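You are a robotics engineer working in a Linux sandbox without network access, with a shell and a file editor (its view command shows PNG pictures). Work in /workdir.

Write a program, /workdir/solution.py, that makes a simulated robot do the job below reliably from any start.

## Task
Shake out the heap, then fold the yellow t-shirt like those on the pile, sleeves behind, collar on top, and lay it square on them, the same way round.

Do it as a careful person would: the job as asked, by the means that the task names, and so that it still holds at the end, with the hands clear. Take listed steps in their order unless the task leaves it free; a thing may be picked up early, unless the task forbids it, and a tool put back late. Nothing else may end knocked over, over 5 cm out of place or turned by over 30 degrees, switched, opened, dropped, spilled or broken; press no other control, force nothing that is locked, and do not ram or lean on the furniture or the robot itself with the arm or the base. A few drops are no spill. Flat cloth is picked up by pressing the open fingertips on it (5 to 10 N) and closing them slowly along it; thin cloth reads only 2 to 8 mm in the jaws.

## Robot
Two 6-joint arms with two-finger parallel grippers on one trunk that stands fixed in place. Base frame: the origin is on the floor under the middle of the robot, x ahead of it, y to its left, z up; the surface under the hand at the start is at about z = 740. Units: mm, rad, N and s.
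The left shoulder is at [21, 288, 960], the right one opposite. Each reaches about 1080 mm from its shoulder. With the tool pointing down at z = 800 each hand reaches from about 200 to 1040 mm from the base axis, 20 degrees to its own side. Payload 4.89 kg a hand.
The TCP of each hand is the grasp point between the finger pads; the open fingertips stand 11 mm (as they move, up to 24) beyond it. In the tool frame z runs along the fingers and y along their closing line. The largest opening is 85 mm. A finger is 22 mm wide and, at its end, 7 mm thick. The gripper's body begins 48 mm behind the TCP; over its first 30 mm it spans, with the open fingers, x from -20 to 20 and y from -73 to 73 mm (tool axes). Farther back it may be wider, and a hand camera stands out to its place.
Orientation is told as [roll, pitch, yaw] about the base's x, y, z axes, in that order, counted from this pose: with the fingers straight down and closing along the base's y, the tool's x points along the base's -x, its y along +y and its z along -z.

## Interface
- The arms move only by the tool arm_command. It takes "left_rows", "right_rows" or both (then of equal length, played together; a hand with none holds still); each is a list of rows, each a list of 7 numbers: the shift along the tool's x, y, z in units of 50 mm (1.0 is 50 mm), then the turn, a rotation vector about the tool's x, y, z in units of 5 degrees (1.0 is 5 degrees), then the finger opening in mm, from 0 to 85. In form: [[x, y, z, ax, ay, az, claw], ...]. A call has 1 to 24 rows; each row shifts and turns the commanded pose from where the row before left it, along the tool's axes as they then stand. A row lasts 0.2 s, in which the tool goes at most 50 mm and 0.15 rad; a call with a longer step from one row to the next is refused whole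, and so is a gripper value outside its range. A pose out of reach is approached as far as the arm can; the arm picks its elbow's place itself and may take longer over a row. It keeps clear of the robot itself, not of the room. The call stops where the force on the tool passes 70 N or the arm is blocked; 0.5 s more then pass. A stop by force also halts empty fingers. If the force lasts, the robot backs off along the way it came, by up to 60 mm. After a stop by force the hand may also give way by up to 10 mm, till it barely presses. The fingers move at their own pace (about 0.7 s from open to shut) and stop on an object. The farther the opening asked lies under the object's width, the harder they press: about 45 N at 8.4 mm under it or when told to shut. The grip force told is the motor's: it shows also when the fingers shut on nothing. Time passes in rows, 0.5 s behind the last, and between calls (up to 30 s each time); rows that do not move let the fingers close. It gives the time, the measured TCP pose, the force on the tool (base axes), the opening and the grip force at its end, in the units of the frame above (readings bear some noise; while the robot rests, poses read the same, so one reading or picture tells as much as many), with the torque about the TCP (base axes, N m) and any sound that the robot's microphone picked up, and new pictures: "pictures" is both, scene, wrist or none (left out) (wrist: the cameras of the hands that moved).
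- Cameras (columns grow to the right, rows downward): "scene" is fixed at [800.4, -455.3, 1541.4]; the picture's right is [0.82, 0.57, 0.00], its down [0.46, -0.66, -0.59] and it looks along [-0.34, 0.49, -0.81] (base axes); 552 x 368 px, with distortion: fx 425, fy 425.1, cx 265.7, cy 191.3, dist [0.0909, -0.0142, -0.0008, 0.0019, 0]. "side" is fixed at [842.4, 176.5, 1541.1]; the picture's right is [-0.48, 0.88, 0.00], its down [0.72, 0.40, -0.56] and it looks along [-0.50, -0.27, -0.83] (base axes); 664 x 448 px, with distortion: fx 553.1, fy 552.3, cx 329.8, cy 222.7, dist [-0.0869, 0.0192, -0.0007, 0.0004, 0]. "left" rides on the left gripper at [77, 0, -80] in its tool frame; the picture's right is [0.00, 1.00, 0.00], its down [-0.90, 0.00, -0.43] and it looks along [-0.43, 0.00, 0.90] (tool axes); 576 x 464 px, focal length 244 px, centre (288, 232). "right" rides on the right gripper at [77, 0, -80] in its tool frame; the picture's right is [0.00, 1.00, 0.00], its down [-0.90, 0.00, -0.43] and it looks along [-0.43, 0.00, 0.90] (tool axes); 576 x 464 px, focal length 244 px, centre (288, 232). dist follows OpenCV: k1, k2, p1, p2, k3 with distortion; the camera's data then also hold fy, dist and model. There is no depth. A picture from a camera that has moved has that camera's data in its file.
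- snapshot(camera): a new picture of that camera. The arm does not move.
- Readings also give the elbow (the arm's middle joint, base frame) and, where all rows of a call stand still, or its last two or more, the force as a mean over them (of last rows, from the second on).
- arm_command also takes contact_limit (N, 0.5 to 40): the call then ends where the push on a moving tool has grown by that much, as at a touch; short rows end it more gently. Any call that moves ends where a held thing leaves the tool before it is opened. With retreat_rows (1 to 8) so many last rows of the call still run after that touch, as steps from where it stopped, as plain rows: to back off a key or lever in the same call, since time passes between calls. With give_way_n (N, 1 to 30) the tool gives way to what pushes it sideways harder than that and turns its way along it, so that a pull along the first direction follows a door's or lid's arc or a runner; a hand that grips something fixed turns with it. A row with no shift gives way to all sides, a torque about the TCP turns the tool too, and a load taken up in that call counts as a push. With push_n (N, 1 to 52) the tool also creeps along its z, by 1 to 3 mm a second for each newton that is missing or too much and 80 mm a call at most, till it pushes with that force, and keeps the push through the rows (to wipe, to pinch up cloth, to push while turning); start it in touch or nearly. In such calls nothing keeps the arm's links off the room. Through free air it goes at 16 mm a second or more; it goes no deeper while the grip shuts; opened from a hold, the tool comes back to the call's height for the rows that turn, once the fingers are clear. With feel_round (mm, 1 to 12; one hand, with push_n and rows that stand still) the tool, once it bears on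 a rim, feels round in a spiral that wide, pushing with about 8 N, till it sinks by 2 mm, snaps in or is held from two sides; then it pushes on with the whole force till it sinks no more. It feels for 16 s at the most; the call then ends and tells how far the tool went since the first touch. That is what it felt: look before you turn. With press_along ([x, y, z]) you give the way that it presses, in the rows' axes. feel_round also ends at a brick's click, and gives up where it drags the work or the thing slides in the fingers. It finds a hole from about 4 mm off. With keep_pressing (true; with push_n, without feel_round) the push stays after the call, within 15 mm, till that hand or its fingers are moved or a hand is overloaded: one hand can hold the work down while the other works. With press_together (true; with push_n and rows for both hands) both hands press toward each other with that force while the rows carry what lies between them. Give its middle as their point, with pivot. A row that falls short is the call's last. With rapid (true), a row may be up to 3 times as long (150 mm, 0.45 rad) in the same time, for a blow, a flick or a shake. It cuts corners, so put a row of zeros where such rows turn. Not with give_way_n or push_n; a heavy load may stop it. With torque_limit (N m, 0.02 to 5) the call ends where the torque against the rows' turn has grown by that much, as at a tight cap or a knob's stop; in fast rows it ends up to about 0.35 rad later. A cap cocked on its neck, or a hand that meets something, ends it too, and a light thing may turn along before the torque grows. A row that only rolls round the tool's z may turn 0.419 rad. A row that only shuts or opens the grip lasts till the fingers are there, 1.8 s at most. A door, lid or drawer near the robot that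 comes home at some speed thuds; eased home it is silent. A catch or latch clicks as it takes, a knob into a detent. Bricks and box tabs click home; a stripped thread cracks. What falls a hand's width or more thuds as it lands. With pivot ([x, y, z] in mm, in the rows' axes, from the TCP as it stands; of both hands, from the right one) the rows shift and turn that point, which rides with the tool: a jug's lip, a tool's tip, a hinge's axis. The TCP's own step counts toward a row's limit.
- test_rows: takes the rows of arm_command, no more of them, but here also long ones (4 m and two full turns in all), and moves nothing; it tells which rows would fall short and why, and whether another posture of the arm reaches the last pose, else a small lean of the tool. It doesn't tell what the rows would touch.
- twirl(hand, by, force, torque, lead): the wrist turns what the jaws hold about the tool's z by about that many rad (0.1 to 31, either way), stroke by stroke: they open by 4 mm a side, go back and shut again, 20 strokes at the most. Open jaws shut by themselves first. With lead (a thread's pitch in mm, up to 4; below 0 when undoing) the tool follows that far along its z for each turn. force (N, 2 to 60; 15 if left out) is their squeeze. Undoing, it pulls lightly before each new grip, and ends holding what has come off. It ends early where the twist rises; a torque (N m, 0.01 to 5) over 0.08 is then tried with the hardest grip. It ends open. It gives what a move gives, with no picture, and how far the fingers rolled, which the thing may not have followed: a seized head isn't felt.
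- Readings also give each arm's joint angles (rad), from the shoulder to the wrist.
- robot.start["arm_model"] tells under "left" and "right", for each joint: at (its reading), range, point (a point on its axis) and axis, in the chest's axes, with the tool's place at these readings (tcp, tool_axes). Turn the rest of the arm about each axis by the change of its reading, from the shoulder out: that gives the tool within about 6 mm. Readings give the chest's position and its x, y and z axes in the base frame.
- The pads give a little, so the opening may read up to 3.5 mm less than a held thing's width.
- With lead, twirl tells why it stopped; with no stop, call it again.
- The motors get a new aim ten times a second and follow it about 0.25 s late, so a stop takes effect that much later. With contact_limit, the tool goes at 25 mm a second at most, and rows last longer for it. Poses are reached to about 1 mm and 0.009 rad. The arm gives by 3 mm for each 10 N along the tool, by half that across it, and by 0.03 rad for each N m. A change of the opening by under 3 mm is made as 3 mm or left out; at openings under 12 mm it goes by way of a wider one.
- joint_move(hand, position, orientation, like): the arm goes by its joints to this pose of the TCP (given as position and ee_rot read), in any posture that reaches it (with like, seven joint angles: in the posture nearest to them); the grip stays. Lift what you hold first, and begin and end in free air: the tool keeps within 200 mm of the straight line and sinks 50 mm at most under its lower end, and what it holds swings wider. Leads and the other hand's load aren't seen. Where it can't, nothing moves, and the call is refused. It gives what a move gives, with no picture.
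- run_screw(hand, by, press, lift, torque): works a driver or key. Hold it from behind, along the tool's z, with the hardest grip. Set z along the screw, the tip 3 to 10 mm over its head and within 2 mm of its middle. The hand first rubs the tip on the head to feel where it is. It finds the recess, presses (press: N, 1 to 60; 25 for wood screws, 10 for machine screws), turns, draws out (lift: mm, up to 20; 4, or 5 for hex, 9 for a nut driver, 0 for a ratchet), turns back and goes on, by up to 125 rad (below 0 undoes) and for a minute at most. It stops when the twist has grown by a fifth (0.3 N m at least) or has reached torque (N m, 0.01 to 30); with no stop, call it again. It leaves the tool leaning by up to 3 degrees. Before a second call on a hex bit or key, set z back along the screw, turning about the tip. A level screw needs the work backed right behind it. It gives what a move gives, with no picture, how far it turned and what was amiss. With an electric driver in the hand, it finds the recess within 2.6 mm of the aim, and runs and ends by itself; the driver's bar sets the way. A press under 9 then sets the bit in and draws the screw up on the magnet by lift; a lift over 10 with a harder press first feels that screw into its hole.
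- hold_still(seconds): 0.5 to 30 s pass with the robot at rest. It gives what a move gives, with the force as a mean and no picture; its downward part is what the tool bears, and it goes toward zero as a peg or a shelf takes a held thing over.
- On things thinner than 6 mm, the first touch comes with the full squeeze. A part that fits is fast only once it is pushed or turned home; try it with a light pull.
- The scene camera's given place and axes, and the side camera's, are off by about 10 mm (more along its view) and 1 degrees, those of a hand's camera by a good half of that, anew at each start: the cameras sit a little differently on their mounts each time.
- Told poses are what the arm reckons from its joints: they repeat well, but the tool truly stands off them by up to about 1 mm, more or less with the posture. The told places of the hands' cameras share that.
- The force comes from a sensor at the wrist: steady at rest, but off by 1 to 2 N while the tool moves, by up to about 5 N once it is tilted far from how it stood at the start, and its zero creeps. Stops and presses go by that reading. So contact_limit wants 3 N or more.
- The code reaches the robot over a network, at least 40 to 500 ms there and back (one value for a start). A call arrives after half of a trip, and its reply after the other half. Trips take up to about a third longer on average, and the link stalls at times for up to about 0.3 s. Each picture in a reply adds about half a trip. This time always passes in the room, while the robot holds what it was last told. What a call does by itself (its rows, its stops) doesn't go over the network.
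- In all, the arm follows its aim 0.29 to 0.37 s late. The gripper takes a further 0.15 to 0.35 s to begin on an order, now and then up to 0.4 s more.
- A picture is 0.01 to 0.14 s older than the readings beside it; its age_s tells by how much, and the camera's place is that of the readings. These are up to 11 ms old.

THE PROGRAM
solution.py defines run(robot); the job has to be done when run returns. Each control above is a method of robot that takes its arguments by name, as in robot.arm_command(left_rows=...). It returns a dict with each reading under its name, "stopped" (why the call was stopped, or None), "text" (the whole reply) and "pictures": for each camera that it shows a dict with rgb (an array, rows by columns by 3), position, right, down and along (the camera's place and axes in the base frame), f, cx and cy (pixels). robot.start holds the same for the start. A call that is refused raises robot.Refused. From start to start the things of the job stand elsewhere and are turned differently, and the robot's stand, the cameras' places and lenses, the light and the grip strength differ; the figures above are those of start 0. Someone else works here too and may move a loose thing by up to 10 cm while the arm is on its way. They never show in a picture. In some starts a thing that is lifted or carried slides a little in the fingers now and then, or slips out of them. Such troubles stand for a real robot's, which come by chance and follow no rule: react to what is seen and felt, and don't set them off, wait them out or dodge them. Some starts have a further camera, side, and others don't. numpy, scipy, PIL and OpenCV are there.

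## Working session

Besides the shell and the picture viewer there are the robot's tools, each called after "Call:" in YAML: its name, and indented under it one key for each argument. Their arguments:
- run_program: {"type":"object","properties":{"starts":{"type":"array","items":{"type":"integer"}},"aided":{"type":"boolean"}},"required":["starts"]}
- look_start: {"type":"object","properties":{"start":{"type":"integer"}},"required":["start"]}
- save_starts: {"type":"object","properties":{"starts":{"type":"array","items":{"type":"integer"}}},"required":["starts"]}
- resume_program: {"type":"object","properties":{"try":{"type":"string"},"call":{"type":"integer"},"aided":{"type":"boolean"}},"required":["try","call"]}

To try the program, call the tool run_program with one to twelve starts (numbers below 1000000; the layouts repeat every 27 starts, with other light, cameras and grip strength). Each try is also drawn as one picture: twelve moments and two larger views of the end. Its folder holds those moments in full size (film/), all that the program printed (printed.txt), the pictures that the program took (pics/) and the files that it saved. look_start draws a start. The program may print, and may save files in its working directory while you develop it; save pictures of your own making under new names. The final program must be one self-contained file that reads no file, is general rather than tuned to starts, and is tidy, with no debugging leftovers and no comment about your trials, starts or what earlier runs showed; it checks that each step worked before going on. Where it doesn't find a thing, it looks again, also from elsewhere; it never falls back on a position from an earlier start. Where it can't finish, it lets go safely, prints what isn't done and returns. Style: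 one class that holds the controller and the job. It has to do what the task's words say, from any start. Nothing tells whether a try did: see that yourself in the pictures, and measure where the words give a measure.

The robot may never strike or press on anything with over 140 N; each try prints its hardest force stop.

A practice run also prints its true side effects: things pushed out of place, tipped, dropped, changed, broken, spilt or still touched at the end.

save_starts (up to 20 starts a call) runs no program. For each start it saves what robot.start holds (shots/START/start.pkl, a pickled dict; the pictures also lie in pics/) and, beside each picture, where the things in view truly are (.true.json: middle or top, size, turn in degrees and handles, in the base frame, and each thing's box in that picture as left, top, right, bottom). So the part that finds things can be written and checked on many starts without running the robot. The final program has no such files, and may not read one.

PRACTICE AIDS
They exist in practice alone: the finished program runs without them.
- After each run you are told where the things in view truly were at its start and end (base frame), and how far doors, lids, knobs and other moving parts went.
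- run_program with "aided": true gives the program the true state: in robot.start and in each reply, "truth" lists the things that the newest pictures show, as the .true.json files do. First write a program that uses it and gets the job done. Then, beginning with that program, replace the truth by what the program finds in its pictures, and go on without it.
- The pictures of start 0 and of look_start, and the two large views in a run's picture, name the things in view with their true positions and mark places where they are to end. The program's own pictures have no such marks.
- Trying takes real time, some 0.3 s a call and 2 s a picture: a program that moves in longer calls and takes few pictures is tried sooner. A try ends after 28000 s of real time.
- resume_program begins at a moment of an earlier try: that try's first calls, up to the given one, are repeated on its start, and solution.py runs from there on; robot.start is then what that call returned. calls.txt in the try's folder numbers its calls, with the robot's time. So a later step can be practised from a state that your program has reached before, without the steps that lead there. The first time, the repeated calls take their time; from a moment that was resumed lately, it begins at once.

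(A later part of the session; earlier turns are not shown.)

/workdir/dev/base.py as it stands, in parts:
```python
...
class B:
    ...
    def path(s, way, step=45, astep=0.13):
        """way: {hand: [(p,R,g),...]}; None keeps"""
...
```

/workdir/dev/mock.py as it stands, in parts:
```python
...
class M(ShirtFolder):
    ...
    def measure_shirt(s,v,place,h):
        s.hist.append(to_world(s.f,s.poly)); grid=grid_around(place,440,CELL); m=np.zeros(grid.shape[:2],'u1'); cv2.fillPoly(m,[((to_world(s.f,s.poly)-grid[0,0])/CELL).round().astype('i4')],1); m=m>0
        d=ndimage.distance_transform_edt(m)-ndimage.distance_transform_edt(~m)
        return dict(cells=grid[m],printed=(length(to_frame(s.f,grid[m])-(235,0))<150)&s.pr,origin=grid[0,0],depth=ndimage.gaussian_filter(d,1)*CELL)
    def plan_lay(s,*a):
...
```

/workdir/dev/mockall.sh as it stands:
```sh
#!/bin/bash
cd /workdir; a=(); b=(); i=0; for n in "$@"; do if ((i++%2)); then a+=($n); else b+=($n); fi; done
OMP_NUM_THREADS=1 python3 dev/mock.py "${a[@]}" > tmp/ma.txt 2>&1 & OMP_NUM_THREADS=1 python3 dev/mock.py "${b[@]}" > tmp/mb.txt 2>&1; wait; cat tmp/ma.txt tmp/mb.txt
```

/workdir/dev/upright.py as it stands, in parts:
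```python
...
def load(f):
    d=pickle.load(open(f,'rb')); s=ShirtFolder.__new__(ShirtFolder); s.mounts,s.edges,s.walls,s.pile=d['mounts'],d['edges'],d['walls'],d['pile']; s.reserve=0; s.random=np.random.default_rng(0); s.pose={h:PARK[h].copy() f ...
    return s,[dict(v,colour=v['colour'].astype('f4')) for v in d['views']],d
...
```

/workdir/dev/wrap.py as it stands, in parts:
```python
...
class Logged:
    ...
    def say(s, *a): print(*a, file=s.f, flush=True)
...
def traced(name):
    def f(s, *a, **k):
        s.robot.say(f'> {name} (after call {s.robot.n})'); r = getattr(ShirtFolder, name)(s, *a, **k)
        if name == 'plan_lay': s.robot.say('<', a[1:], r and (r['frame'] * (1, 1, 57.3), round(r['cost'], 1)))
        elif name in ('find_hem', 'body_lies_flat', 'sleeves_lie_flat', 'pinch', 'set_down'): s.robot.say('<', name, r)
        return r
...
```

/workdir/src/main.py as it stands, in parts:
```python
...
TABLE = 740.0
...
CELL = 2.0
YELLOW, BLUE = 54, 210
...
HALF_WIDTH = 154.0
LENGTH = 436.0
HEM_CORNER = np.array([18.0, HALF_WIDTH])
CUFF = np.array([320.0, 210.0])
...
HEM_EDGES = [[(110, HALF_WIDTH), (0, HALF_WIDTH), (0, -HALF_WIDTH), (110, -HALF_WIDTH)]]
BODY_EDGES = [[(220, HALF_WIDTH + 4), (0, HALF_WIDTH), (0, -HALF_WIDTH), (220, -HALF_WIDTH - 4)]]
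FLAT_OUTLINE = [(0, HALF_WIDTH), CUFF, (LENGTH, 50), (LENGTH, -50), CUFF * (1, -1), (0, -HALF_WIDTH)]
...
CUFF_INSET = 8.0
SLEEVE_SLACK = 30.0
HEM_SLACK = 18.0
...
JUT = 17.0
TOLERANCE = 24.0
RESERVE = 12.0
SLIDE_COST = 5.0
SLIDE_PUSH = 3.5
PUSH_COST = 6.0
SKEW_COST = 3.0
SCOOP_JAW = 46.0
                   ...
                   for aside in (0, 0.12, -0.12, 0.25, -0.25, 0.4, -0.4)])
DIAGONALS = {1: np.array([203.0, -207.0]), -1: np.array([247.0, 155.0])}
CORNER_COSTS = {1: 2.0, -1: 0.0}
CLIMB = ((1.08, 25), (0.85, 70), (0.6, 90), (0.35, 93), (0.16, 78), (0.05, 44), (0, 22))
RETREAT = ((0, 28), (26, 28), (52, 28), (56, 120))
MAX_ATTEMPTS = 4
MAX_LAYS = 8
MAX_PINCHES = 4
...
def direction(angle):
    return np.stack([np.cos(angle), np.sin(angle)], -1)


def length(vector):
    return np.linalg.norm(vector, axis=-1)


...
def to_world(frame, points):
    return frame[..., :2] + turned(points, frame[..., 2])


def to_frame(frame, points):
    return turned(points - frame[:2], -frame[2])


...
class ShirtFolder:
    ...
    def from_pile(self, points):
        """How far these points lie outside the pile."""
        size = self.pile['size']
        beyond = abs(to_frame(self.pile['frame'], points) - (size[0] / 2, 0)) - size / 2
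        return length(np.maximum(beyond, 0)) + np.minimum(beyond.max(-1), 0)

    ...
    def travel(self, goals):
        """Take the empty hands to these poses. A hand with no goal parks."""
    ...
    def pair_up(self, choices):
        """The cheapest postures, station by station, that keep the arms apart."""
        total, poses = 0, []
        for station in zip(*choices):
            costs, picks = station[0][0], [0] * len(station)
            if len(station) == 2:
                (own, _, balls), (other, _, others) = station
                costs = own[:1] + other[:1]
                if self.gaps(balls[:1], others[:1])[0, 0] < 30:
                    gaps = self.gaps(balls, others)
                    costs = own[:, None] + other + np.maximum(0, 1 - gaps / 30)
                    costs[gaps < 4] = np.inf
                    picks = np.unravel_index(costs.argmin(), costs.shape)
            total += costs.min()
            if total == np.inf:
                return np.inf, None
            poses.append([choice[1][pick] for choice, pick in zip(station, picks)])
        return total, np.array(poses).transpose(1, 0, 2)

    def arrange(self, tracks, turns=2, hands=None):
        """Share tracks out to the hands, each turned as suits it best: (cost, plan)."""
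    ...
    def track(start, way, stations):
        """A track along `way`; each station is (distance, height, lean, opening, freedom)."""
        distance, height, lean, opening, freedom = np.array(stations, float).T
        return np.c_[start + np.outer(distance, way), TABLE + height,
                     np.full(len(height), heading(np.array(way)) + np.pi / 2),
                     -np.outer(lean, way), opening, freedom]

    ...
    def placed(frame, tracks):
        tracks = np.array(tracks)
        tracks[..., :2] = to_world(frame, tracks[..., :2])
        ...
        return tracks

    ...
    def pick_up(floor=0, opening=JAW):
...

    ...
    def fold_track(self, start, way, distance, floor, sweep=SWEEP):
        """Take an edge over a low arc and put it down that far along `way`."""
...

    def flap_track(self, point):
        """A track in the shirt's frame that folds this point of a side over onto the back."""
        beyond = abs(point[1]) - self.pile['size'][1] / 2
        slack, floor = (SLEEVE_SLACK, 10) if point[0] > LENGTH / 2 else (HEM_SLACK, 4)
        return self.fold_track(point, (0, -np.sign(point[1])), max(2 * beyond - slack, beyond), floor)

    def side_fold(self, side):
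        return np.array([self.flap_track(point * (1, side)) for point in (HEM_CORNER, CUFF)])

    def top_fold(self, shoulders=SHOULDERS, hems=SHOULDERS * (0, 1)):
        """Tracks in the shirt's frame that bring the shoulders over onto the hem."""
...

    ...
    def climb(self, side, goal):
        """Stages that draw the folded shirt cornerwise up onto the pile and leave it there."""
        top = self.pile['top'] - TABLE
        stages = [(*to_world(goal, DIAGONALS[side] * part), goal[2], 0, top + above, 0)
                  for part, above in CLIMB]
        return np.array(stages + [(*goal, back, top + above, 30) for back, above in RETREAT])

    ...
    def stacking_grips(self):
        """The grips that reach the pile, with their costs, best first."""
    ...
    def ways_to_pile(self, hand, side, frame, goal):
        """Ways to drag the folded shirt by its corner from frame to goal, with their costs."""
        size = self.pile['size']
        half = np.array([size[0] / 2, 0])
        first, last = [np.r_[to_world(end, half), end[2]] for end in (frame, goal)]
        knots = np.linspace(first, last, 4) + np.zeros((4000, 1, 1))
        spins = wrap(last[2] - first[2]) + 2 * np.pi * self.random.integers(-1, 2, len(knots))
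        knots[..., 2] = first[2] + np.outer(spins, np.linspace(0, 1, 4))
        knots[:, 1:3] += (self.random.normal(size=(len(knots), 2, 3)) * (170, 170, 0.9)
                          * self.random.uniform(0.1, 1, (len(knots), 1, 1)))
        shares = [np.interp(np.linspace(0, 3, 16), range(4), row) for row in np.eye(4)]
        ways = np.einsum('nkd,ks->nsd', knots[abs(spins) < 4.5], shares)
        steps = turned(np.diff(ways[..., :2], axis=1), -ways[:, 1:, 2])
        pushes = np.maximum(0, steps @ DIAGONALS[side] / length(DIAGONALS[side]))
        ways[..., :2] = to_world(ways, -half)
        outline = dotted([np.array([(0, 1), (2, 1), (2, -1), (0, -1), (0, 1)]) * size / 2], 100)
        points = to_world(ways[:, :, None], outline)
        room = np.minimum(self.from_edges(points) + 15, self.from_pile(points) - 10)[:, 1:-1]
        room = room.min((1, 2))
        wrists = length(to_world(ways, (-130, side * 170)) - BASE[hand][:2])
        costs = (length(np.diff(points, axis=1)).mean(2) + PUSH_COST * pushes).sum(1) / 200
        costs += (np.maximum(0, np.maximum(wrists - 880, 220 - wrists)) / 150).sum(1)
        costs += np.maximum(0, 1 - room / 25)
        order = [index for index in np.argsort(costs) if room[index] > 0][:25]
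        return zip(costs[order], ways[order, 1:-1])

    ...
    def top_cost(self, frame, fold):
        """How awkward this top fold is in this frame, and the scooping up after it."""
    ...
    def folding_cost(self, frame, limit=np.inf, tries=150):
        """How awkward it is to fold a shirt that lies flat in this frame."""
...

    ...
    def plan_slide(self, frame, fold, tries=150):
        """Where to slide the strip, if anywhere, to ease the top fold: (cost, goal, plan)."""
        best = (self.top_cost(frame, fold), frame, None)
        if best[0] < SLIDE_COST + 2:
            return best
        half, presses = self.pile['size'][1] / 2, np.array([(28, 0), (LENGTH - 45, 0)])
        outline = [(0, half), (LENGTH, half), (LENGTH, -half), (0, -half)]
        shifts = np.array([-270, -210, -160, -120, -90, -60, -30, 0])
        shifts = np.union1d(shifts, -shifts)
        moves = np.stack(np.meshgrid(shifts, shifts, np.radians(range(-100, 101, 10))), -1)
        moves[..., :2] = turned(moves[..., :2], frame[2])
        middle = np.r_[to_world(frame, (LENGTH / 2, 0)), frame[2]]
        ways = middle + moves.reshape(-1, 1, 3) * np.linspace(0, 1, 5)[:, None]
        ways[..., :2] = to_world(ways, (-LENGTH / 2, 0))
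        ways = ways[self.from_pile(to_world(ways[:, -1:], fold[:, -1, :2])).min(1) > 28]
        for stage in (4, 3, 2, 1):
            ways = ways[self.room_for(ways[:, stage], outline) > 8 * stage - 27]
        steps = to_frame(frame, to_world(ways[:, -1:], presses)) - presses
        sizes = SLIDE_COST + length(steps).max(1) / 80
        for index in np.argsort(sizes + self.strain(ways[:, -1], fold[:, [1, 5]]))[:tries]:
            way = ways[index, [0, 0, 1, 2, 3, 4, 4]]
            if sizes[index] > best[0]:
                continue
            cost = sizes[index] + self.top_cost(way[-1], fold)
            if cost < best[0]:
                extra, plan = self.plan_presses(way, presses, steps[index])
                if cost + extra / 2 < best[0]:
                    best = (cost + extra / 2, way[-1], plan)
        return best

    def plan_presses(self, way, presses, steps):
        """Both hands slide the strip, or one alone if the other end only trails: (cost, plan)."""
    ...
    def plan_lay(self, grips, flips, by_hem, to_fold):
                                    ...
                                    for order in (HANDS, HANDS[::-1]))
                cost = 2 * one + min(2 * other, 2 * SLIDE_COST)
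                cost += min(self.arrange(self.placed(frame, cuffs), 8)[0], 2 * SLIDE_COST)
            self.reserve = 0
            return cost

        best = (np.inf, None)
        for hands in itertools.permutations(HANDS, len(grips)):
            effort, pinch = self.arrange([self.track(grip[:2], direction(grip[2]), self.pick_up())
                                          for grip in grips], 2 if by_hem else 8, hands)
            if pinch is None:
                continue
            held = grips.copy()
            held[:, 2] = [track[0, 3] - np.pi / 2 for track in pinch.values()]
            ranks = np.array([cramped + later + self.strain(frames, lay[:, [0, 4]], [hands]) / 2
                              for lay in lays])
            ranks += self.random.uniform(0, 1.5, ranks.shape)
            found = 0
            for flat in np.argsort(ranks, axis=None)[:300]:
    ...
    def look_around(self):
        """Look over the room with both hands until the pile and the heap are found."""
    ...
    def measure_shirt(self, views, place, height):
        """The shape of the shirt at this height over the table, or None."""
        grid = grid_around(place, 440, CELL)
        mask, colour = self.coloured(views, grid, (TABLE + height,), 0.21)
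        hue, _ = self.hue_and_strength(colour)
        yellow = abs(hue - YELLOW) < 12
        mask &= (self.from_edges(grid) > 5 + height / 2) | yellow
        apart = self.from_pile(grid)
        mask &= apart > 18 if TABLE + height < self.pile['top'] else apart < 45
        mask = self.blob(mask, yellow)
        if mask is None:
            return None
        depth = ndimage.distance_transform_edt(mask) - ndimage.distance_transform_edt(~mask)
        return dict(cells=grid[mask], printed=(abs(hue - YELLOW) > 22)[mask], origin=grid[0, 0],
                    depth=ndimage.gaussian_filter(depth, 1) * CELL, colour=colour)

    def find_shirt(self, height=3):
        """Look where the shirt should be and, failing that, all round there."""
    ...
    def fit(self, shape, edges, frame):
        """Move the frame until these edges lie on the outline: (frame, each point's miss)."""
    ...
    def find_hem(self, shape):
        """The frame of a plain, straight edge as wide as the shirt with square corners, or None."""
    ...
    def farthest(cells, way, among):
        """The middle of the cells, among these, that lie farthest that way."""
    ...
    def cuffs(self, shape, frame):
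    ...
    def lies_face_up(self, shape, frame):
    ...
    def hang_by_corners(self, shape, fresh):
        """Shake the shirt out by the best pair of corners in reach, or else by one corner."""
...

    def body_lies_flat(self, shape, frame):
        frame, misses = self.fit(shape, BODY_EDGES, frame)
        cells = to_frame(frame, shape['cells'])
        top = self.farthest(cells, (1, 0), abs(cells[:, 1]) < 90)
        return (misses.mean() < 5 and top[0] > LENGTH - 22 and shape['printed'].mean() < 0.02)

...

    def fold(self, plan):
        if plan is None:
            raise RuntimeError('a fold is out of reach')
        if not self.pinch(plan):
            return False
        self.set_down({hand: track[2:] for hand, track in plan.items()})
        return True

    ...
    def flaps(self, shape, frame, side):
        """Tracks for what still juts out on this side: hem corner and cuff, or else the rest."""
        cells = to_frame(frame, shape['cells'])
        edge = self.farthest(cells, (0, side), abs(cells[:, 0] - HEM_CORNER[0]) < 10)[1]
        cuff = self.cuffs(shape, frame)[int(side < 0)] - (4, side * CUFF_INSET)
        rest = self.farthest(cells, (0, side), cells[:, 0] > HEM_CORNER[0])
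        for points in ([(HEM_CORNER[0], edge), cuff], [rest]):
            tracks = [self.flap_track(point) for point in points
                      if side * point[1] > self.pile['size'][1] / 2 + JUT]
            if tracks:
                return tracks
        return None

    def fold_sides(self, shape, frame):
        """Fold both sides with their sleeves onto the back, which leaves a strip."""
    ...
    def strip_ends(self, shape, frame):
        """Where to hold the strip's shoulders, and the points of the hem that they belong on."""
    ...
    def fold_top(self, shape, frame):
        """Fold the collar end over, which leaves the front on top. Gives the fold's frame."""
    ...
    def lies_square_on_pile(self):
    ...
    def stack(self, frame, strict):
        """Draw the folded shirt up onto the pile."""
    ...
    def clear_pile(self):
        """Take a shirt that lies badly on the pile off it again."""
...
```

```bash
cd /workdir; cat dev/strips.py; python3 dev/strips.py 042; python3 dev/strips.py 043; cat dev/angles.py; python3 dev/angles.py 041 042 043
```

```text
"strips.py run [starts]: the flat shirt and the strip, upright"
import sys,os; sys.path.insert(0,'/workdir/dev')
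from upright import *
run=sys.argv[1]; ims=[]
def fitof(l): return np.array(l[l.index('[')+1:l.index(']')].split(),float)/(1,1,57.3)
for d in [f'runs/{run}_start{n}' for n in sys.argv[2:]] or sorted(glob.glob(f'runs/{run}_*')):
    log=open(d+'/log.txt').read().split('\n'); fs=sorted(glob.glob(d+'/v*.pkl')); col=[]
    for key,u in (('> fold_sides',230),('> fold_top',230)):
        k=[i for i,l in enumerate(log) if l.startswith(key)]
        if not k: continue
        k=k[0]; f=fitof([l for l in log[:k] if l.startswith('   fit')][-1]); n=sum(l.startswith('   T') for l in log[:k])
        first=[i for i,x in enumerate(fs) if pickle.load(open(x,'rb'))['truth']][0]
        col.append(upright(fs[first+n-1],f,u=u,cell=1.45))
        if key=='> fold_sides':
            pl=[l for l in log[:k] if l.startswith('< (') and 'array' in l][-1]; p=np.array(pl[pl.index('array([')+7:pl.index('])',pl.index('array(['))].split(','),float)/(1,1,57.3)
            print(d,'landed',to_frame(p,f[:2]).round(),np.degrees(wrap(f[2]-p[2])).round(1),'folds',sum(l.startswith('> fold ') for l in log))
    if len(col)==2: ims.append(np.vstack(col))
while len(ims)%6 and len(ims)>6: ims.append(0*ims[0])
cv2.imwrite('tmp/v.jpg',np.vstack([np.hstack(ims[i:i+6]) for i in range(0,len(ims),6)]))
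runs/042_start486 landed [7. 6.] -1.0 folds 3
runs/042_start487 landed [-16.  12.] -3.7 folds 3
runs/042_start488 landed [ 1. -1.] -0.9 folds 4
runs/042_start490 landed [5. 4.] 0.8 folds 6
runs/042_start491 landed [7. 2.] -0.3 folds 5
runs/042_start494 landed [4. 4.] 0.0 folds 3
runs/042_start495 landed [4. 3.] -0.5 folds 4
runs/042_start499 landed [6. 4.] 2.6 folds 3
runs/042_start504 landed [-1.  5.] -1.9 folds 4
runs/042_start505 landed [6. 1.] 0.9 folds 4
runs/042_start507 landed [-18.  -1.] 4.8 folds 4
runs/042_start510 landed [-6.  2.] -2.3 folds 3
runs/043_start514 landed [3. 2.] -1.1 folds 7
runs/043_start516 landed [3. 2.] -0.7 folds 5
runs/043_start518 landed [-2.  5.] 0.4 folds 6
runs/043_start519 landed [13.  6.] 0.2 folds 6
runs/043_start520 landed [10.  0.] 0.3 folds 6
runs/043_start521 landed [-7.  4.] -1.8 folds 7
runs/043_start522 landed [5. 9.] 0.0 folds 5
runs/043_start523 landed [6. 2.] -1.0 folds 5
runs/043_start525 landed [2. 1.] -1.4 folds 5
runs/043_start526 landed [3. 5.] -0.4 folds 5
runs/043_start531 landed [-16.   1.] 4.6 folds 5
import sys,glob,re,numpy as np
for run in sys.argv[1:]:
  for d in sorted(glob.glob(f'runs/{run}_*')):
    L=open(d+'/log.txt').read().split('\n'); g=lambda k:([l for l in L if l.startswith(k)] or [None])[-1]
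    e,st,pk=g('SUM end box'),g('SUM stacking'),g('SUM packet')
    if not e: continue
    def ang(B):
        v=np.roll(B,-1,0)-B; a=np.arctan2(v[:,1],v[:,0]); return np.degrees(np.angle(np.exp(4j*a).sum())/4)
    B=np.array(eval(re.search(r'\[\[.*?\]\]',e).group()),float); P=np.array(eval(re.search(r'\[\[.*?\]\]',pk).group()),float)
    neck=e[e.index('neck')+5:e.index('top')]
    print(d[5:],f'L{int(d.split("start")[1])%27:2d} ang {ang(B):5.1f} before {ang(P):5.1f} mid {B.mean(0).round()} neck {neck} top {e.split("top")[1][:6]}',st[13:])
041_start432 L 0 ang   9.4 before   2.2 mid [104.  26.] neck [233.  35.]  top  814.0 7.4  ('right', -1, 1.5, -1) lean 0.4 far 360 push 0 spin -194
041_start437 L 5 ang  10.5 before   0.2 mid [112.  20.] neck [221.  21.]  top  826.0 3.6  ('right', -1, -0.3, -1) lean 0.8 far 296 push 0 spin -137
041_start441 L 9 ang  11.1 before  -0.9 mid [127.   6.] neck [236.  35.]  top  816.0 9.2  ('left', 1, 1.2, -1) lean 0.8 far 839 push 99 spin -240
041_start444 L12 ang   2.4 before   1.9 mid [112.  14.] neck [242.   5.]  top  823.0 2.7  ('right', -1, 1.2, -1) lean 0.8 far 267 push 0 spin -166
041_start445 L13 ang   8.2 before   1.3 mid [107.   9.] neck [232.  18.]  top  827.0 9.0  ('left', -1, -0.9, 1) lean 0.3 far 197 push 0 spin 82
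041_start452 L20 ang   7.5 before  -1.6 mid [104.  13.] neck [223.  22.]  top  815.0 4.4  ('right', -1, 0.6, -1) lean 0.7 far 560 push 18 spin 114
041_start459 L 0 ang   4.5 before   1.0 mid [107.  15.] neck [234.  19.]  top  818.0 6.6  ('right', -1, 1.5, -1) lean 0.6 far 342 push 0 spin -195
041_start464 L 5 ang   5.4 before  -0.8 mid [100.   7.] neck [216.  11.]  top  817.0 3.6  ('right', -1, -0.3, -1) lean 0.8 far 301 push 0 spin -137
042_start486 L 0 ang  -5.6 before  -0.2 mid [112.  -1.] neck [226. -19.]  top  817.0 7.7  ('right', -1, 1.5, -1) lean 0.6 far 382 push 0 spin -192
042_start487 L 1 ang  -0.0 before   0.1 mid [130.   6.] neck [244.  27.]  top  818.0 4.0  ('right', -1, 1.2, -1) lean 0.7 far 499 push 1 spin -171
042_start488 L 2 ang  -0.4 before  -2.5 mid [112.  -5.] neck [227.  -0.]  top  824.0 9.7  ('left', -1, -0.6, 1) lean 0.8 far 518 push 27 spin 106
042_start490 L 4 ang  -3.9 before  -3.2 mid [115.  -4.] neck [235.   4.]  top  823.0 8.2  ('right', -1, 0.6, -1) lean 0.8 far 599 push 49 spin 101
042_start491 L 5 ang  13.7 before   1.0 mid [142.  14.] neck [237.  36.]  top  827.0 4.5  ('right', 1, 0.6, -1) lean 0.8 far 658 push 31 spin -137
042_start494 L 8 ang   0.0 before  -1.1 mid [112.   2.] neck [229.  -0.]  top  817.0 1.1  ('right', -1, 0.3, -1) lean 0.8 far 153 push 0 spin 28
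042_start495 L 9 ang  21.8 before   0.3 mid [128.  22.] neck [219.  70.]  top  817.0 8.5  ('left', 1, 1.2, -1) lean 0.8 far 685 push 83 spin -241
042_start499 L13 ang  14.6 before   0.5 mid [124.  26.] neck [230.  46.]  top  823.0 5.9  ('left', 1, 1.2, -1) lean 0.4 far 505 push 0 spin -173
042_start504 L18 ang  -0.8 before   0.2 mid [123.   1.] neck [232.   5.]  top  823.0 8.5  ('left', -1, -0.6, 1) lean 0.8 far 394 push 21 spin 100
042_start505 L19 ang  -4.4 before  -0.1 mid [122.  -6.] neck [233. -27.]  top  820.0 7.1  ('right', -1, -0.3, 1) lean 0.8 far 435 push 27 spin 188
042_start510 L24 ang   0.7 before   0.5 mid [115.   6.] neck [239.  -1.]  top  828.0 3.2  ('right', -1, 0.9, -1) lean 0.7 far 468 push 0 spin -189
043_start514 L 1 ang   0.1 before   4.9 mid [124. -15.] neck [238. -19.]  top  820.0 8.0  ('right', 1, 1.2, -1) lean 0.7 far 1160 push 11 spin -170
043_start518 L 5 ang  -1.1 before  -1.9 mid [116.  -8.] neck [226. -10.]  top  814.0 8.4  ('right', 1, 0.9, -1) lean 0.8 far 945 push 71 spin -161
043_start521 L 8 ang  -5.1 before   2.4 mid [102. -21.] neck [223. -40.]  top  813.0 5.5  ('right', 1, 0.3, -1) lean 0.8 far 515 push 28 spin 89
043_start522 L 9 ang  22.1 before  -2.6 mid [ 91. -27.] neck [140. -88.]  top  836.0 12.8  ('left', 1, 0.9, 1) lean 0.8 far 709 push 252 spin 106
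043_start525 L12 ang  -2.7 before  -2.7 mid [110.   9.] neck [224. -20.]  top  825.0 11.2  ('right', -1, 1.2, -1) lean 0.8 far 289 push 0 spin -169
043_start526 L13 ang  -0.2 before  -0.5 mid [122.  -8.] neck [232.  -3.]  top  819.0 6.6  ('left', 1, 1.2, -1) lean 0.4 far 675 push 0 spin -144
```

```bash
cd /workdir; python3 - <<'E'
import re
p='src/main.py'; s=open(p).read()
def rep(a,b,n=1):
    global s
    assert s.count(a)==n,(a,s.count(a)); s=s.replace(a,b)
rep("""costs = own[:, None] + other + np.maximum(0, 1 - gaps / 30)
""","""costs = own[:, None] + other + (1 + self.reserve) * np.maximum(0, 1 - gaps / 30)
""")
rep("""DIAGONALS = {1: np.array([203.0, -207.0]), -1: np.array([247.0, 155.0])}
CORNER_COSTS = {1: 2.0, -1: 0.0}
""","""DIAGONALS = {1: np.array([211.0, -200.0]), -1: np.array([247.0, 155.0])}
CORNER_DRIFTS = {1: -8.0, -1: 0.0}
CORNER_COSTS = {1: 3.0, -1: 0.0}
""")
rep("""        top = self.pile['top'] - TABLE
        stages = [(*to_world(goal, DIAGONALS""","""        top = self.pile['top'] - TABLE
        goal = np.r_[to_world(goal, (0, -CORNER_DRIFTS[side])), goal[2]]
        stages = [(*to_world(goal, DIAGONALS""")
rep("""pushes = np.maximum(0, steps @ DIAGONALS[side] / length(DIAGONALS[side]))
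""","""pushed = np.maximum(0, steps @ DIAGONALS[side] / length(DIAGONALS[side])).sum(1)
""")
rep("""        costs = (length(np.diff(points, axis=1)).mean(2) + PUSH_COST * pushes).sum(1) / 200
""","""        costs = length(np.diff(points, axis=1)).mean(2).sum(1) / 200 + (pushed / SAFE_PUSH) ** 2
        costs += pushed / SAFE_PUSH
""")
rep("PUSH_COST = 6.0\n","SAFE_PUSH = 50.0\n")
rep("""            effort, pinch = self.arrange([self.track(grip[:2], direction(grip[2]), self.pick_up())
                                          for grip in grips], 2 if by_hem else 8, hands)
""","""            pinches = [self.track(grip[:2], direction(grip[2]), self.pick_up(*grip[3:]))
                       for grip in grips]
            pinch = self.arrange(pinches, 2 if by_hem else 8, hands)[1]
""")
# side folds
rep("""    def flap_track(self, point):
        \"\"\"A track in the shirt's frame that folds this point of a side over onto the back.\"\"\"
        beyond = abs(point[1]) - self.pile['size'][1] / 2
        slack, floor = (SLEEVE_SLACK, 10) if point[0] > LENGTH / 2 else (HEM_SLACK, 4)
        return self.fold_track(point, (0, -np.sign(point[1])), max(2 * beyond - slack, beyond), floor)

    def side_fold(self, side):
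        return np.array([self.flap_track(point * (1, side)) for point in (HEM_CORNER, CUFF)])
""","""    def flap_track(self, point, back=0):
        \"\"\"A track in the shirt's frame that folds this point of a side over onto the back.\"\"\"
        beyond = abs(point[1]) - self.pile['size'][1] / 2
        slack, floor = (SLEEVE_SLACK, 10) if point[0] > LENGTH / 2 else (HEM_SLACK, 4)
        way = np.array([-back, -np.sign(point[1]) * max(2 * beyond - slack, beyond)])
        return self.fold_track(point, way / length(way), length(way), floor)

    def side_fold(self, side):
        return np.array([self.flap_track(point * (1, side)) for point in (CUFF, HEM_CORNER)])
""")
rep("""        \"\"\"Tracks for what still juts out on this side: hem corner and cuff, or else the rest.\"\"\"
        cells = to_frame(frame, shape['cells'])
        edge = self.farthest(cells, (0, side), abs(cells[:, 0] - HEM_CORNER[0]) < 10)[1]
        cuff = self.cuffs(shape, frame)[int(side < 0)] - (4, side * CUFF_INSET)
        rest = self.farthest(cells, (0, side), cells[:, 0] > HEM_CORNER[0])
        for points in ([(HEM_CORNER[0], edge), cuff], [rest]):
            tracks = [self.flap_track(point) for point in points
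                      if side * point[1] > self.pile['size'][1] / 2 + JUT]
            if tracks:
                return tracks
        return None
""","""        \"\"\"Tracks for what still juts out on this side: cuff and hem corner, or else the rest.\"\"\"
        cells, limit = to_frame(frame, shape['cells']), self.pile['size'][1] / 2 + JUT
        cuff = self.cuffs(shape, frame)[int(side < 0)] - (4, side * CUFF_INSET)
        corner = self.farthest(cells, (-0.7, side), cells[:, 0] < 120)
        rest = self.farthest(cells, (0, side), cells[:, 0] > HEM_CORNER[0])
        if side * cuff[1] > HALF_WIDTH:
            edge = self.farthest(cells, (0, side), abs(cells[:, 0] - HEM_CORNER[0]) < 10)[1]
            tracks = [self.flap_track(cuff), self.flap_track((HEM_CORNER[0], edge))]
            return tracks[:1 + (side * edge > limit)]
        if side * corner[1] > limit:
            return [self.flap_track(corner + (HEM_CORNER[0], 0), corner[0])]
        return [self.flap_track(rest)] if side * rest[1] > limit else None
""")
# wrinkles
rep("""        return dict(cells=grid[mask], printed=(abs(hue - YELLOW) > 22)[mask], origin=grid[0, 0],
                    depth=ndimage.gaussian_filter(depth, 1) * CELL, colour=colour)
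""","""        light = np.log(np.nan_to_num(colour, nan=100).sum(2) + 10)
        shading = ndimage.gaussian_filter(light, 2) - ndimage.gaussian_filter(light, 6)
        return dict(cells=grid[mask], printed=(abs(hue - YELLOW) > 22)[mask], origin=grid[0, 0],
                    depth=ndimage.gaussian_filter(depth, 1) * CELL, shading=shading[mask])
""")
a=s.index("    def body_lies_flat("); b=s.index("    def fold(self, plan):")
s=s[:a]+'''    def lies_flat(self, shape, frame, wrinkles):
        """Whether the shirt lies on its front, full size, smooth and with both sleeves out."""
        frame, misses = self.fit(shape, BODY_EDGES, frame)
        cells = to_frame(frame, shape['cells'])
        neck = self.farthest(cells, (1, 0), abs(cells[:, 1]) < 90)
        back = ((self.depth(shape, shape['cells']) > 32) & (abs(cells[:, 1]) < 105)
                & (cells[:, 0] < LENGTH - 50))
        return (misses.mean() < 5 and neck[0] > LENGTH - 22 and shape['printed'].mean() < 0.02
                and abs(self.cuffs(shape, frame)[:, 1]).min() > HALF_WIDTH + 18
                and shape['shading'][back].std() < wrinkles)

    def shake_again(self, shape, frame, done):
        """By the cuffs to turn the shirt over or to undo a bad lay, else by the hem. Tells how."""
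        ways = [self.hang_by_hem, self.hang_by_cuffs] if frame is not None else []
        if ways and (done[-1:] == ways[:1]
                     or self.lies_face_up(shape, frame) and done[-2:] != ways[1:] * 2):
            ways.reverse()
        return next((way for way in ways if way(shape, frame)), None)

    def shake_out(self, fresh):
        """Shake the shirt out until it lies flat on its front: (shape, frame)."""
        done = []
        while True:
            shape = self.find_shirt()
            frame = self.find_hem(shape)
            wrinkles = WRINKLES * (1 + 0.2 * max(0, done.count(self.hang_by_hem) - 1))
            if frame is not None and self.lies_flat(shape, frame, wrinkles):
                frame = self.fit(shape, BODY_EDGES, frame)[0]
                if self.folding_cost(frame) < np.inf:
                    return shape, frame
            if len(done) == MAX_LAYS:
                raise RuntimeError('the shirt would not lie flat')
            done.append(self.shake_again(shape, frame, done))
            if done[-1] is None:
                self.hang_by_corners(shape, fresh and len(done) == 1)

'''+s[b:]
rep("BODY_EDGES = [[(220, HALF_WIDTH + 4), (0, HALF_WIDTH), (0, -HALF_WIDTH), (220, -HALF_WIDTH - 4)]]","BODY_EDGES = [[(220, 161), (0, 158), (0, -158), (220, -161)]]")
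rep("TOLERANCE = 24.0\n","TOLERANCE = 24.0\nWRINKLES = 0.0152\n")
rep("MAX_LAYS = 8","MAX_LAYS = 10")
open(p,'w').write(s)
E
sed -i "s/'body_lies_flat'/'lies_flat'/g" dev/wrap.py
cat > tmp/d6.py <<'E'
import sys; sys.path.insert(0,'/workdir/dev')
from upright import *
np.set_printoptions(precision=1,suppress=True,linewidth=200)
for o in pickle.load(open('tmp/flat.pkl','rb')):
    s,views,D=load(o[0]); sh=s.measure_shirt(views,D['place'],3); fr=s.find_hem(sh); f,m=s.fit(sh,BODY_EDGES,fr)
    cells=to_frame(f,sh['cells'])
    print(o[0][5:],o[2],s.lies_flat(sh,fr,WRINKLES),round(o[4],1),round(m.mean(),1),round(o[7],1),o[9].round(),to_frame(o[1],f[:2]).round(1),s.farthest(cells,(1,0),abs(cells[:,1])<90)[0].round(),[s.farthest(cells,(-.7,k),cells[:,0]<120).round() for k in (1,-1)])
E
python3 tmp/d6.py
```

```text
043_start531/v05.pkl True True 4.3 2.2 5.7 [ 201. -191.] [ 0.1 -1.5] 439.0 [array([  5., 156.]), array([   5., -158.])]
041_start441/v04.pkl True True 4.5 2.5 6.5 [ 185. -200.] [ 0.1 -2.1] 441.0 [array([  3., 160.]), array([   7., -162.])]
041_start452/v04.pkl True True 4.1 2.0 7.1 [ 214. -220.] [ 0.  -1.3] 441.0 [array([ -1., 168.]), array([   4., -158.])]
043_start514/v05.pkl True True 3.0 1.4 7.2 [ 184. -203.] [-0.3  0.9] 434.0 [array([  1., 158.]), array([   9., -156.])]
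041_start436/v05.pkl True True 2.3 1.6 7.2 [ 188. -188.] [0.2 0.1] 441.0 [array([  5., 152.]), array([   6., -151.])]
040_start409/v06.pkl True True 3.2 1.0 7.2 [ 211. -199.] [0.1 0.7] 453.0 [array([ 12., 158.]), array([   5., -158.])]
040_start409/v07.pkl True True 3.3 1.3 7.3 [ 206. -201.] [-0.1  0.4] 448.0 [array([  6., 153.]), array([   5., -158.])]
040_start423/v05.pkl True True 4.1 2.1 7.3 [ 182. -183.] [ 0.1 -0.6] 439.0 [array([  1., 158.]), array([   8., -153.])]
042_start495/v04.pkl True True 3.6 1.5 7.3 [ 195. -212.] [0.1 0.2] 440.0 [array([  2., 168.]), array([   1., -155.])]
041_start453/v07.pkl True True 4.0 1.8 7.4 [ 196. -218.] [ 0.1 -1.7] 443.0 [array([  4., 161.]), array([   3., -160.])]
040_start415/v05.pkl True True 4.3 2.3 7.4 [ 197. -209.] [ 0.1 -0.3] 439.0 [array([  4., 156.]), array([   6., -153.])]
042_start505/v05.pkl True True 1.7 2.4 7.5 [ 179. -195.] [0.1 1.8] 433.0 [array([ -1., 152.]), array([   1., -157.])]
041_start453/v05.pkl True True 2.2 2.4 7.5 [ 190. -229.] [-0.1 -0.3] 443.0 [array([  7., 154.]), array([   4., -159.])]
041_start464/v05.pkl True True 2.9 0.9 7.6 [ 182. -195.] [ 0.1 -0.3] 434.0 [array([  1., 157.]), array([   6., -161.])]
042_start488/v05.pkl True True 3.3 1.6 7.7 [ 207. -184.] [-0.1  1.9] 443.0 [array([  4., 171.]), array([   9., -156.])]
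042_start490/v05.pkl True True 3.2 1.1 7.7 [ 248. -193.] [-0.   0.7] 449.0 [array([  2., 166.]), array([   3., -158.])]
042_start507/v04.pkl True True 3.3 1.3 7.7 [ 186. -203.] [-0.2  1.3] 441.0 [array([  2., 157.]), array([   7., -156.])]
043_start518/v05.pkl True True 3.6 1.6 7.7 [ 190. -197.] [ 0.  -1.4] 434.0 [array([  3., 155.]), array([   8., -160.])]
041_start437/v05.pkl True True 3.3 1.7 7.8 [ 193. -192.] [-0.2 -2.1] 435.0 [array([  4., 150.]), array([   2., -159.])]
042_start491/v05.pkl True True 2.6 0.7 7.8 [ 184. -187.] [0.1 0.2] 437.0 [array([  1., 156.]), array([   2., -156.])]
043_start522/v05.pkl True True 4.4 2.4 7.8 [ 194. -199.] [-0.  -2.5] 456.0 [array([  3., 155.]), array([   4., -164.])]
040_start426/v05.pkl True True 3.7 1.6 7.8 [ 191. -199.] [ 0. -2.] 438.0 [array([  3., 155.]), array([   7., -159.])]
043_start513/v10.pkl True True 3.2 1.3 7.9 [ 176. -185.] [ 0.1 -1.4] 434.0 [array([  2., 157.]), array([   6., -159.])]
041_start450/v06.pkl False True 5.0 3.0 8.1 [ 218. -213.] [ 0.1 -3.2] 428.0 [array([  1., 158.]), array([   5., -160.])]
041_start450/v07.pkl True True 4.5 2.4 8.1 [ 212. -205.] [-0.  -1.2] 436.0 [array([  3., 164.]), array([   1., -159.])]
040_start412/v04.pkl True True 3.9 1.6 8.2 [ 190. -205.] [-0.  -1.2] 438.0 [array([ -1., 153.]), array([   1., -157.])]
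043_start531/v18.pkl True True 2.8 2.5 8.3 [ 195. -199.] [ 0.4 -0.7] 438.0 [array([  6., 151.]), array([  -5., -156.])]
042_start494/v07.pkl True True 2.4 1.4 8.3 [ 179. -207.] [ 0.1 -0.5] 446.0 [array([  3., 157.]), array([   8., -158.])]
043_start521/v04.pkl True True 3.8 1.9 8.4 [ 189. -210.] [-0.2  1.6] 440.0 [array([  0., 157.]), array([  10., -156.])]
043_start519/v05.pkl True True 1.9 4.1 9.0 [ 188. -212.] [ 0.5 -2. ] 430.0 [array([ -3., 149.]), array([  -7., -150.])]
043_start516/v16.pkl True True 1.8 2.3 9.1 [ 249. -190.] [ 0.1 -1.3] 430.0 [array([  2., 153.]), array([   1., -155.])]
040_start409/v05.pkl True True 2.9 1.3 9.1 [ 217. -197.] [-0.   1.9] 441.0 [array([  3., 164.]), array([   4., -154.])]
042_start504/v05.pkl True True 2.9 1.2 9.1 [ 195. -206.] [0.2 0.4] 436.0 [array([  7., 157.]), array([   1., -153.])]
041_start434/v07.pkl True True 4.1 2.0 9.1 [ 230. -220.] [ 0.  -1.3] 426.0 [array([  6., 158.]), array([   6., -157.])]
043_start516/v05.pkl True True 2.7 1.4 9.1 [ 194. -185.] [0.1 0.9] 440.0 [array([  2., 158.]), array([   6., -159.])]
043_start523/v19.pkl True True 2.6 1.2 9.1 [ 186. -190.] [0.1 0.7] 439.0 [array([  5., 156.]), array([   5., -155.])]
040_start427/v05.pkl True True 2.1 1.9 9.3 [ 191. -189.] [0.1 0.4] 435.0 [array([ 10., 154.]), array([   9., -152.])]
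042_start486/v05.pkl True True 3.6 2.0 9.9 [ 180. -194.] [ 0.  -0.2] 433.0 [array([  8., 150.]), array([  -1., -151.])]
041_start434/v05.pkl True True 4.8 2.8 10.0 [ 204. -196.] [0.1 1.2] 418.0 [array([ -5., 156.]), array([   8., -152.])]
043_start525/v05.pkl True True 2.4 1.3 10.1 [ 180. -182.] [0. 0.] 439.0 [array([  2., 158.]), array([   7., -158.])]
040_start424/v05.pkl True True 2.7 2.0 10.2 [ 182. -194.] [ 0.1 -0.5] 439.0 [array([  7., 154.]), array([  -8., -153.])]
042_start499/v05.pkl True True 1.9 2.2 10.6 [ 177. -200.] [0.1 0.8] 433.0 [array([  2., 145.]), array([   2., -151.])]
043_start523/v06.pkl True True 2.5 1.0 10.8 [ 187. -207.] [0.1 0.1] 438.0 [array([  1., 154.]), array([   3., -156.])]
043_start526/v06.pkl True True 2.5 1.0 11.4 [ 188. -186.] [0.1 0.5] 434.0 [array([  3., 157.]), array([   6., -159.])]
043_start520/v19.pkl True True 3.1 2.3 11.9 [ 193. -190.] [ 0.2 -0.1] 430.0 [array([ 15., 149.]), array([  -3., -148.])]
041_start432/v05.pkl True True 1.6 2.3 13.0 [ 184. -198.] [ 0.2 -0.7] 434.0 [array([  1., 155.]), array([  10., -155.])]
041_start445/v05.pkl True True 2.4 3.0 14.4 [ 194. -241.] [ 0.2 -0. ] 432.0 [array([ -5., 146.]), array([  -2., -151.])]
040_start418/v04.pkl True False 1.9 2.1 16.5 [ 243. -215.] [ 0.3 -0.1] 439.0 [array([  7., 151.]), array([   9., -157.])]
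042_start487/v06.pkl True False 1.4 3.1 18.5 [ 184. -179.] [ 0.3 -2. ] 422.0 [array([  1., 155.]), array([  -0., -149.])]
041_start459/v05.pkl True False 2.3 3.6 19.4 [ 191. -172.] [0.  2.9] 422.0 [array([ -5., 144.]), array([  -6., -159.])]
040_start407/v04.pkl True False 1.0 2.7 20.4 [ 215. -227.] [ 0.1 -1.3] 455.0 [array([  5., 150.]), array([  11., -156.])]
041_start445/v04.pkl True False 1.2 2.7 20.5 [ 234. -195.] [ 0.  -0.5] 439.0 [array([  4., 151.]), array([   5., -157.])]
042_start510/v04.pkl True False 3.8 5.6 22.0 [ 196. -225.] [0.1 0.2] 436.0 [array([ 11., 154.]), array([   5., -153.])]
041_start444/v05.pkl True False 5.0 6.7 22.3 [ 194. -197.] [ 0.1 -1.1] 440.0 [array([  3., 144.]), array([  14., -155.])]
043_start520/v04.pkl True False 3.2 5.4 23.1 [ 166. -180.] [ 0.  -1.9] 430.0 [array([ -1., 141.]), array([  14., -145.])]
043_start520/v06.pkl True False 2.6 3.4 23.5 [ 172. -185.] [0.2 2.3] 431.0 [array([  4., 142.]), array([   1., -154.])]
041_start459/v04.pkl True False 3.2 5.2 23.6 [ 211. -222.] [ 0.1 -1.6] 439.0 [array([ 14., 150.]), array([  13., -156.])]
040_start405/v05.pkl True False 2.0 3.8 25.3 [ 227. -180.] [0.1 0.2] 436.0 [array([ 14., 151.]), array([   9., -151.])]
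041_start444/v04.pkl True False 3.5 5.5 26.1 [ 227. -193.] [ 0.1 -1.2] 443.0 [array([ 14., 151.]), array([  13., -152.])]
040_start410/v05.pkl True False 3.5 5.6 26.3 [ 229. -226.] [ 0.  -1.2] 442.0 [array([ 12., 147.]), array([  10., -151.])]
040_start417/v04.pkl True False 1.6 3.5 28.9 [ 191. -228.] [ 0.1 -0.6] 439.0 [array([ 18., 151.]), array([   8., -153.])]
040_start405/v04.pkl True False 3.4 5.3 29.2 [ 222. -171.] [0.1 0.2] 438.0 [array([ 12., 151.]), array([  10., -153.])]
043_start520/v05.pkl True False 2.8 4.7 35.3 [ 169. -172.] [0.2 0.7] 429.0 [array([ -4., 138.]), array([   4., -154.])]
```

```bash
cd /workdir; sed -i 's/return dict(cells=grid\[m\],printed/return dict(shading=np.zeros(m.sum()),cells=grid[m],printed/' dev/mock.py; time dev/mockall.sh 2 4 9 18 19 21 0 5 2>&1 | cut -c1-330
```

```text
4 True sim 373 low 3 2c 5s 14 (610,-250,40) | 2c 2s 15 (835,-25,220) | 2HF 6s NONE | 2H 4s 39 (760,-300,90) | 2c 7s 15 (610,-250,50) | 2HF 5s 29 (910,0,220) | 2c 3s 14 (610,-250,40) | 2HF 6s 29 (910,0,220) | f2 | f1 | f1 | f2 | stack 0s 3 ('right', -1, 0.3, -1) lean 0.8 far 257 push 3 spin 16
4 False sim 195 low 1 2c 5s 14 (610,-250,40) | 2HF 6s 29 (910,0,220) | f2 | f1 | f1 | f2 | stack 0s 3 ('right', -1, 0.3, -1) lean 0.8 far 273 push 7 spin 16
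18 True sim 261 low 3 2c 3s 12 (685,400,170) | 2c 3s 11 (360,425,350) | 2HF 9s 37 (735,400,180) | f2 | f1 | f1 | slide 3s 19 (734,413,173) | f2 | stack 0s 8 ('left', -1, -0.6, 1) lean 0.7 far 304 push 45 spin 127
18 False sim 227 low 6 2c 3s 12 (685,400,170) | 2HF 11s 34 (310,400,0) | f2 | f1 | f1 | slide 4s 15 (309,273,1) | f2 | stack 0s 6 ('left', -1, -0.3, -1) lean 0.8 far 468 push 0 spin 91
21 True sim 235 low 5 2c 3s 11 (735,400,170) | 2c 2s 12 (410,400,350) | 2HF 11s 26 (785,350,170) | f2 | f1 | f1 | f2 | stack 0s 10 ('left', -1, -0.9, 1) lean 0.8 far 340 push 22 spin 112
21 False sim 221 low 3 2c 3s 11 (735,400,170) | 2HF 18s 34 (335,400,0) | f2 | f1 | f1 | slide 4s 15 (340,293,-8) | f2 | stack 0s 9 ('left', -1, -0.9, -1) lean 0.8 far 373 push 0 spin 66
5 True sim 240 low 5 2c 5s 11 (510,-225,50) | 2c 6s 11 (760,25,220) | 2HF 12s 14 (485,-225,40) | f2 | f1 | f1 | f2 | stack 0s 4 ('right', -1, 0.3, -1) lean 0.6 far 330 push 0 spin 159
5 False sim 181 low 0 2c 4s 11 (510,-225,50) | 2HF 7s 16 (735,100,240) | f2 | f2 | f2 | stack 0s 1 ('right', -1, 0.6, -1) lean 0.7 far 212 push 0 spin 6
2 True sim 246 low 1 2c 2s 13 (785,375,160) | 2c 2s 14 (460,400,350) | 2HF 11s 34 (785,325,160) | f2 | f1 | f1 | f2 | stack 0s 11 ('left', -1, -0.6, 1) lean 0.8 far 497 push 10 spin 174
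2 False sim 294 low 0 2c 2s 13 (785,375,160) | 2HF 12s 33 (460,525,330) | 2c 2s 12 (785,375,160) | 2HF 12s 33 (460,525,330) | f1 | f1 | f1 | f1 | f2 | stack 0s 8 ('left', -1, -0.6, -1) lean 0.8 far 296 push 0 spin 60
9 True sim 240 low -2 2c 3s 12 (685,400,170) | 2c 3s 11 (360,425,350) | 2HF 9s 22 (760,375,170) | f2 | f1 | f1 | f2 | stack 0s 10 ('left', -1, -0.6, 1) lean 0.7 far 301 push 15 spin 159
9 False sim 224 low 4 2c 4s 12 (685,400,170) | 2HF 10s 30 (335,400,0) | f2 | f1 | f1 | slide 5s 12 (367,337,-12) | f2 | stack 0s 9 ('left', -1, -0.6, -1) lean 0.7 far 375 push 0 spin 70
19 True sim 239 low 1 2c 3s 13 (610,-325,50) | 2c 3s 14 (835,-100,220) | 2HF 8s 28 (585,-325,40) | f2 | f1 | f1 | f2 | stack 0s 8 ('right', -1, 0.0, -1) lean 0.7 far 412 push 0 spin 158
19 False sim 202 low 1 2c 3s 13 (610,-325,50) | 2HF 7s 26 (885,-50,230) | f2 | f1 | f1 | f2 | stack 0s 3 ('right', -1, 0.0, -1) lean 0.8 far 123 push 0 spin 11
0 True sim 191 low -5 2c 11s 1 (510,25,270) | 2HF 8s 5 (385,-175,0) | f2 | f2 | f2 | stack 1s 8 ('right', -1, 1.5, -1) lean 0.6 far 350 push 1 spin 193
0 False sim 223 low -5 2c 12s 1 (510,25,270) | 2c 6s 3 (485,-350,70) | 2HF 13s 5 (385,-175,0) | f2 | f2 | f2 | stack 0s 8 ('right', -1, 1.5, -1) lean 0.6 far 363 push 0 spin 198
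real	4m0.985s
user	7m8.050s
sys	0m1.444s
```

```bash
cd /workdir; python3 - <<'E'
p='src/main.py'; s=open(p).read()
def rep(a,b,n=1):
    global s
    assert s.count(a)==n,(a,s.count(a)); s=s.replace(a,b)
rep("costs[gaps < 4] = np.inf","costs[gaps < 0] = np.inf")
rep("[-270, -210, -160, -120, -90, -60, -30, 0]","[-270, -210, -160, -120, -90, -60, -40, -20, 0]")
a=s.index("    def shake_again("); b=s.index("    def fold(self, plan):")
s=s[:a]+'''    def shake_out(self, fresh):
        """Shake the shirt out until it lies flat on its front: (shape, frame).

        A lay by the hem spreads it; one by the cuffs turns it over or takes out a twist.
        """
        by_hem, by_cuffs, done = self.hang_by_hem, self.hang_by_cuffs, []
        while True:
            shape = self.find_shirt()
            frame = self.find_hem(shape)
            wrinkles = WRINKLES * (1 + 0.2 * max(0, done.count(by_hem) - 1))
            if frame is None:
                ways = []
            elif self.lies_flat(shape, frame, wrinkles):
                frame, ways = self.fit(shape, BODY_EDGES, frame)[0], [by_hem, by_cuffs]
                if self.folding_cost(frame) < np.inf:
                    return shape, frame
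            elif done[-1:] == [by_hem] or (self.lies_face_up(shape, frame)
                                           and done[-2:] != [by_cuffs, by_cuffs]):
                ways = [by_cuffs, by_hem]
            else:
                ways = [by_hem, by_cuffs]
            if len(done) == MAX_LAYS:
                raise RuntimeError('the shirt would not lie flat')
            done.append(next((way for way in ways if way(shape, frame)), None))
            if done[-1] is None:
                self.hang_by_corners(shape, fresh and len(done) == 1)

'''+s[b:]
open(p,'w').write(s)
E
python3 tmp/d7.py 2>&1 | head -12
cat > dev/v16.py <<'E'
def variant(cls):
    global MAX_LAYS, MAX_ATTEMPTS
    MAX_LAYS = 7; MAX_ATTEMPTS = 2
    class V(cls):
        def attempt(s, number):
            s.robot.say('SUM attempt', number)
            if s.pile is None: s.look_around()
            else: s.clear_pile()
            strip = s.fold_sides(*s.shake_out(number == 0))
            s.stack(s.fold_top(*strip), False)
            s.lies_square_on_pile(); s.travel({})
            if number == 0: raise RuntimeError('forced')
    return V
E
cat src/main.py dev/wrap.py dev/v16.py > solution.py; cp src/main.py src/main_044.py
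```

```text
[897.  210.    1.6] [897. 322.] [[   1.     0.  1677.5]
 [   0.     1.   932.5]
 [  -1.     0.  -262.5]
 [  -0.    -1.  -132.5]] [540.9 420.3]
[array([[424.8,  70. ],
       [419.2, -65.5]]), array([[  2.4,  69.2],
       [  1. , -66.2]])]
150 inf [758.7 408.9 176.4] None 2.8134307861328125
600 inf [758.7 408.9 176.4] None 11.334702730178833
3000 inf [758.7 408.9 176.4] None 21.12306308746338
[735. 400.   3.] 11.85914642510199 [735. 400. 170.] None
   28 [707.4 404.9] 96.57355384378377 [np.float64(648.0), np.float64(1049.0)]
```

```bash
cd /workdir; cat > tmp/d9.py <<'E'
import sys,time; sys.path.insert(0,'/workdir/dev')
from upright import *
np.set_printoptions(precision=1,suppress=True,linewidth=200)
s,views,D=load('runs/043_start531/v09.pkl'); s.pile['grips']=s.stacking_grips()
sh=s.measure_shirt(views,D['place'],4); fr=np.array((758.7,408.9,176.4))/(1,1,57.3)
fold=s.top_fold(*s.strip_ends(sh,fr))
presses=np.array([(28, 0), (LENGTH - 45, 0)])
for d in (10,15,20,25,30,40):
  for u in (0,20):
    g=np.r_[to_world(fr,(d,u)),fr[2]]; way=np.linspace(fr,g,5)[[0,0,1,2,3,4,4]]
    steps=to_frame(fr,to_world(g,presses))-presses
    print(d,u,s.arrange(s.placed(g,fold))[0],s.top_cost(g,fold),s.plan_presses(way,presses,steps)[0],s.from_pile(to_world(g,fold[:,-1,:2])).min())
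E
python3 tmp/d9.py
```

```text
10 0 inf inf 1.4444444444444446 10.138603504890185
10 20 inf inf 1.4261655387007954 11.398940295695184
15 0 15.08866966065391 15.08866966065391 1.4444444444444446 15.128665823975794
15 20 19.98064027253898 19.98064027253898 1.4444444444444446 16.389002614780907
20 0 15.36574224255662 15.36574224255662 1.4444444444444446 20.118728143061517
20 20 inf inf 1.4444444444444446 21.37906493386663
25 0 inf inf 1.4444444444444446 25.10879046214724
25 20 inf inf 1.4444444444444446 25.441373229166782
30 0 inf inf 1.4444444444444446 30.098852781232964
30 20 inf inf 1.4444444444444446 29.128234713805913
40 0 inf inf 1.548483100506303 40.07897741940428
40 20 inf inf 1.4444444444444446 37.42773342130378
```

```bash
cd /workdir; sed -i 's/fold\[:, -1, :2\])).min(1) > 28\]/fold[:, -1, :2])).min(1) > 12]/' src/main.py; python3 tmp/d7.py 2>&1 | sed -n 7,12p; cat src/main.py dev/wrap.py dev/v16.py > solution.py; cp src/main.py src/main_044.py; python3 -c "
for l in (2,4,9,18,19,21,0,5,13,14,17,26): print(l,540+l)"
```

```text
       [  1. , -66.2]])]
150 16.13765986913867 [715.2 246.8 156.4] {'left': array([[730.8, 410.7],
       [689.6, 258. ]]), 'right': array([[368.5, 433.5],
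       [357. , 403.4]])} 3.2687151432037354
600 16.13765986913867 [715.2 246.8 156.4] {'left': array([[730.8, 410.7],
       [689.6, 258. ]]), 'right': array([[368.5, 433.5],
2 542
4 544
9 549
18 558
19 559
21 561
0 540
5 545
13 553
14 554
17 557
26 566
```

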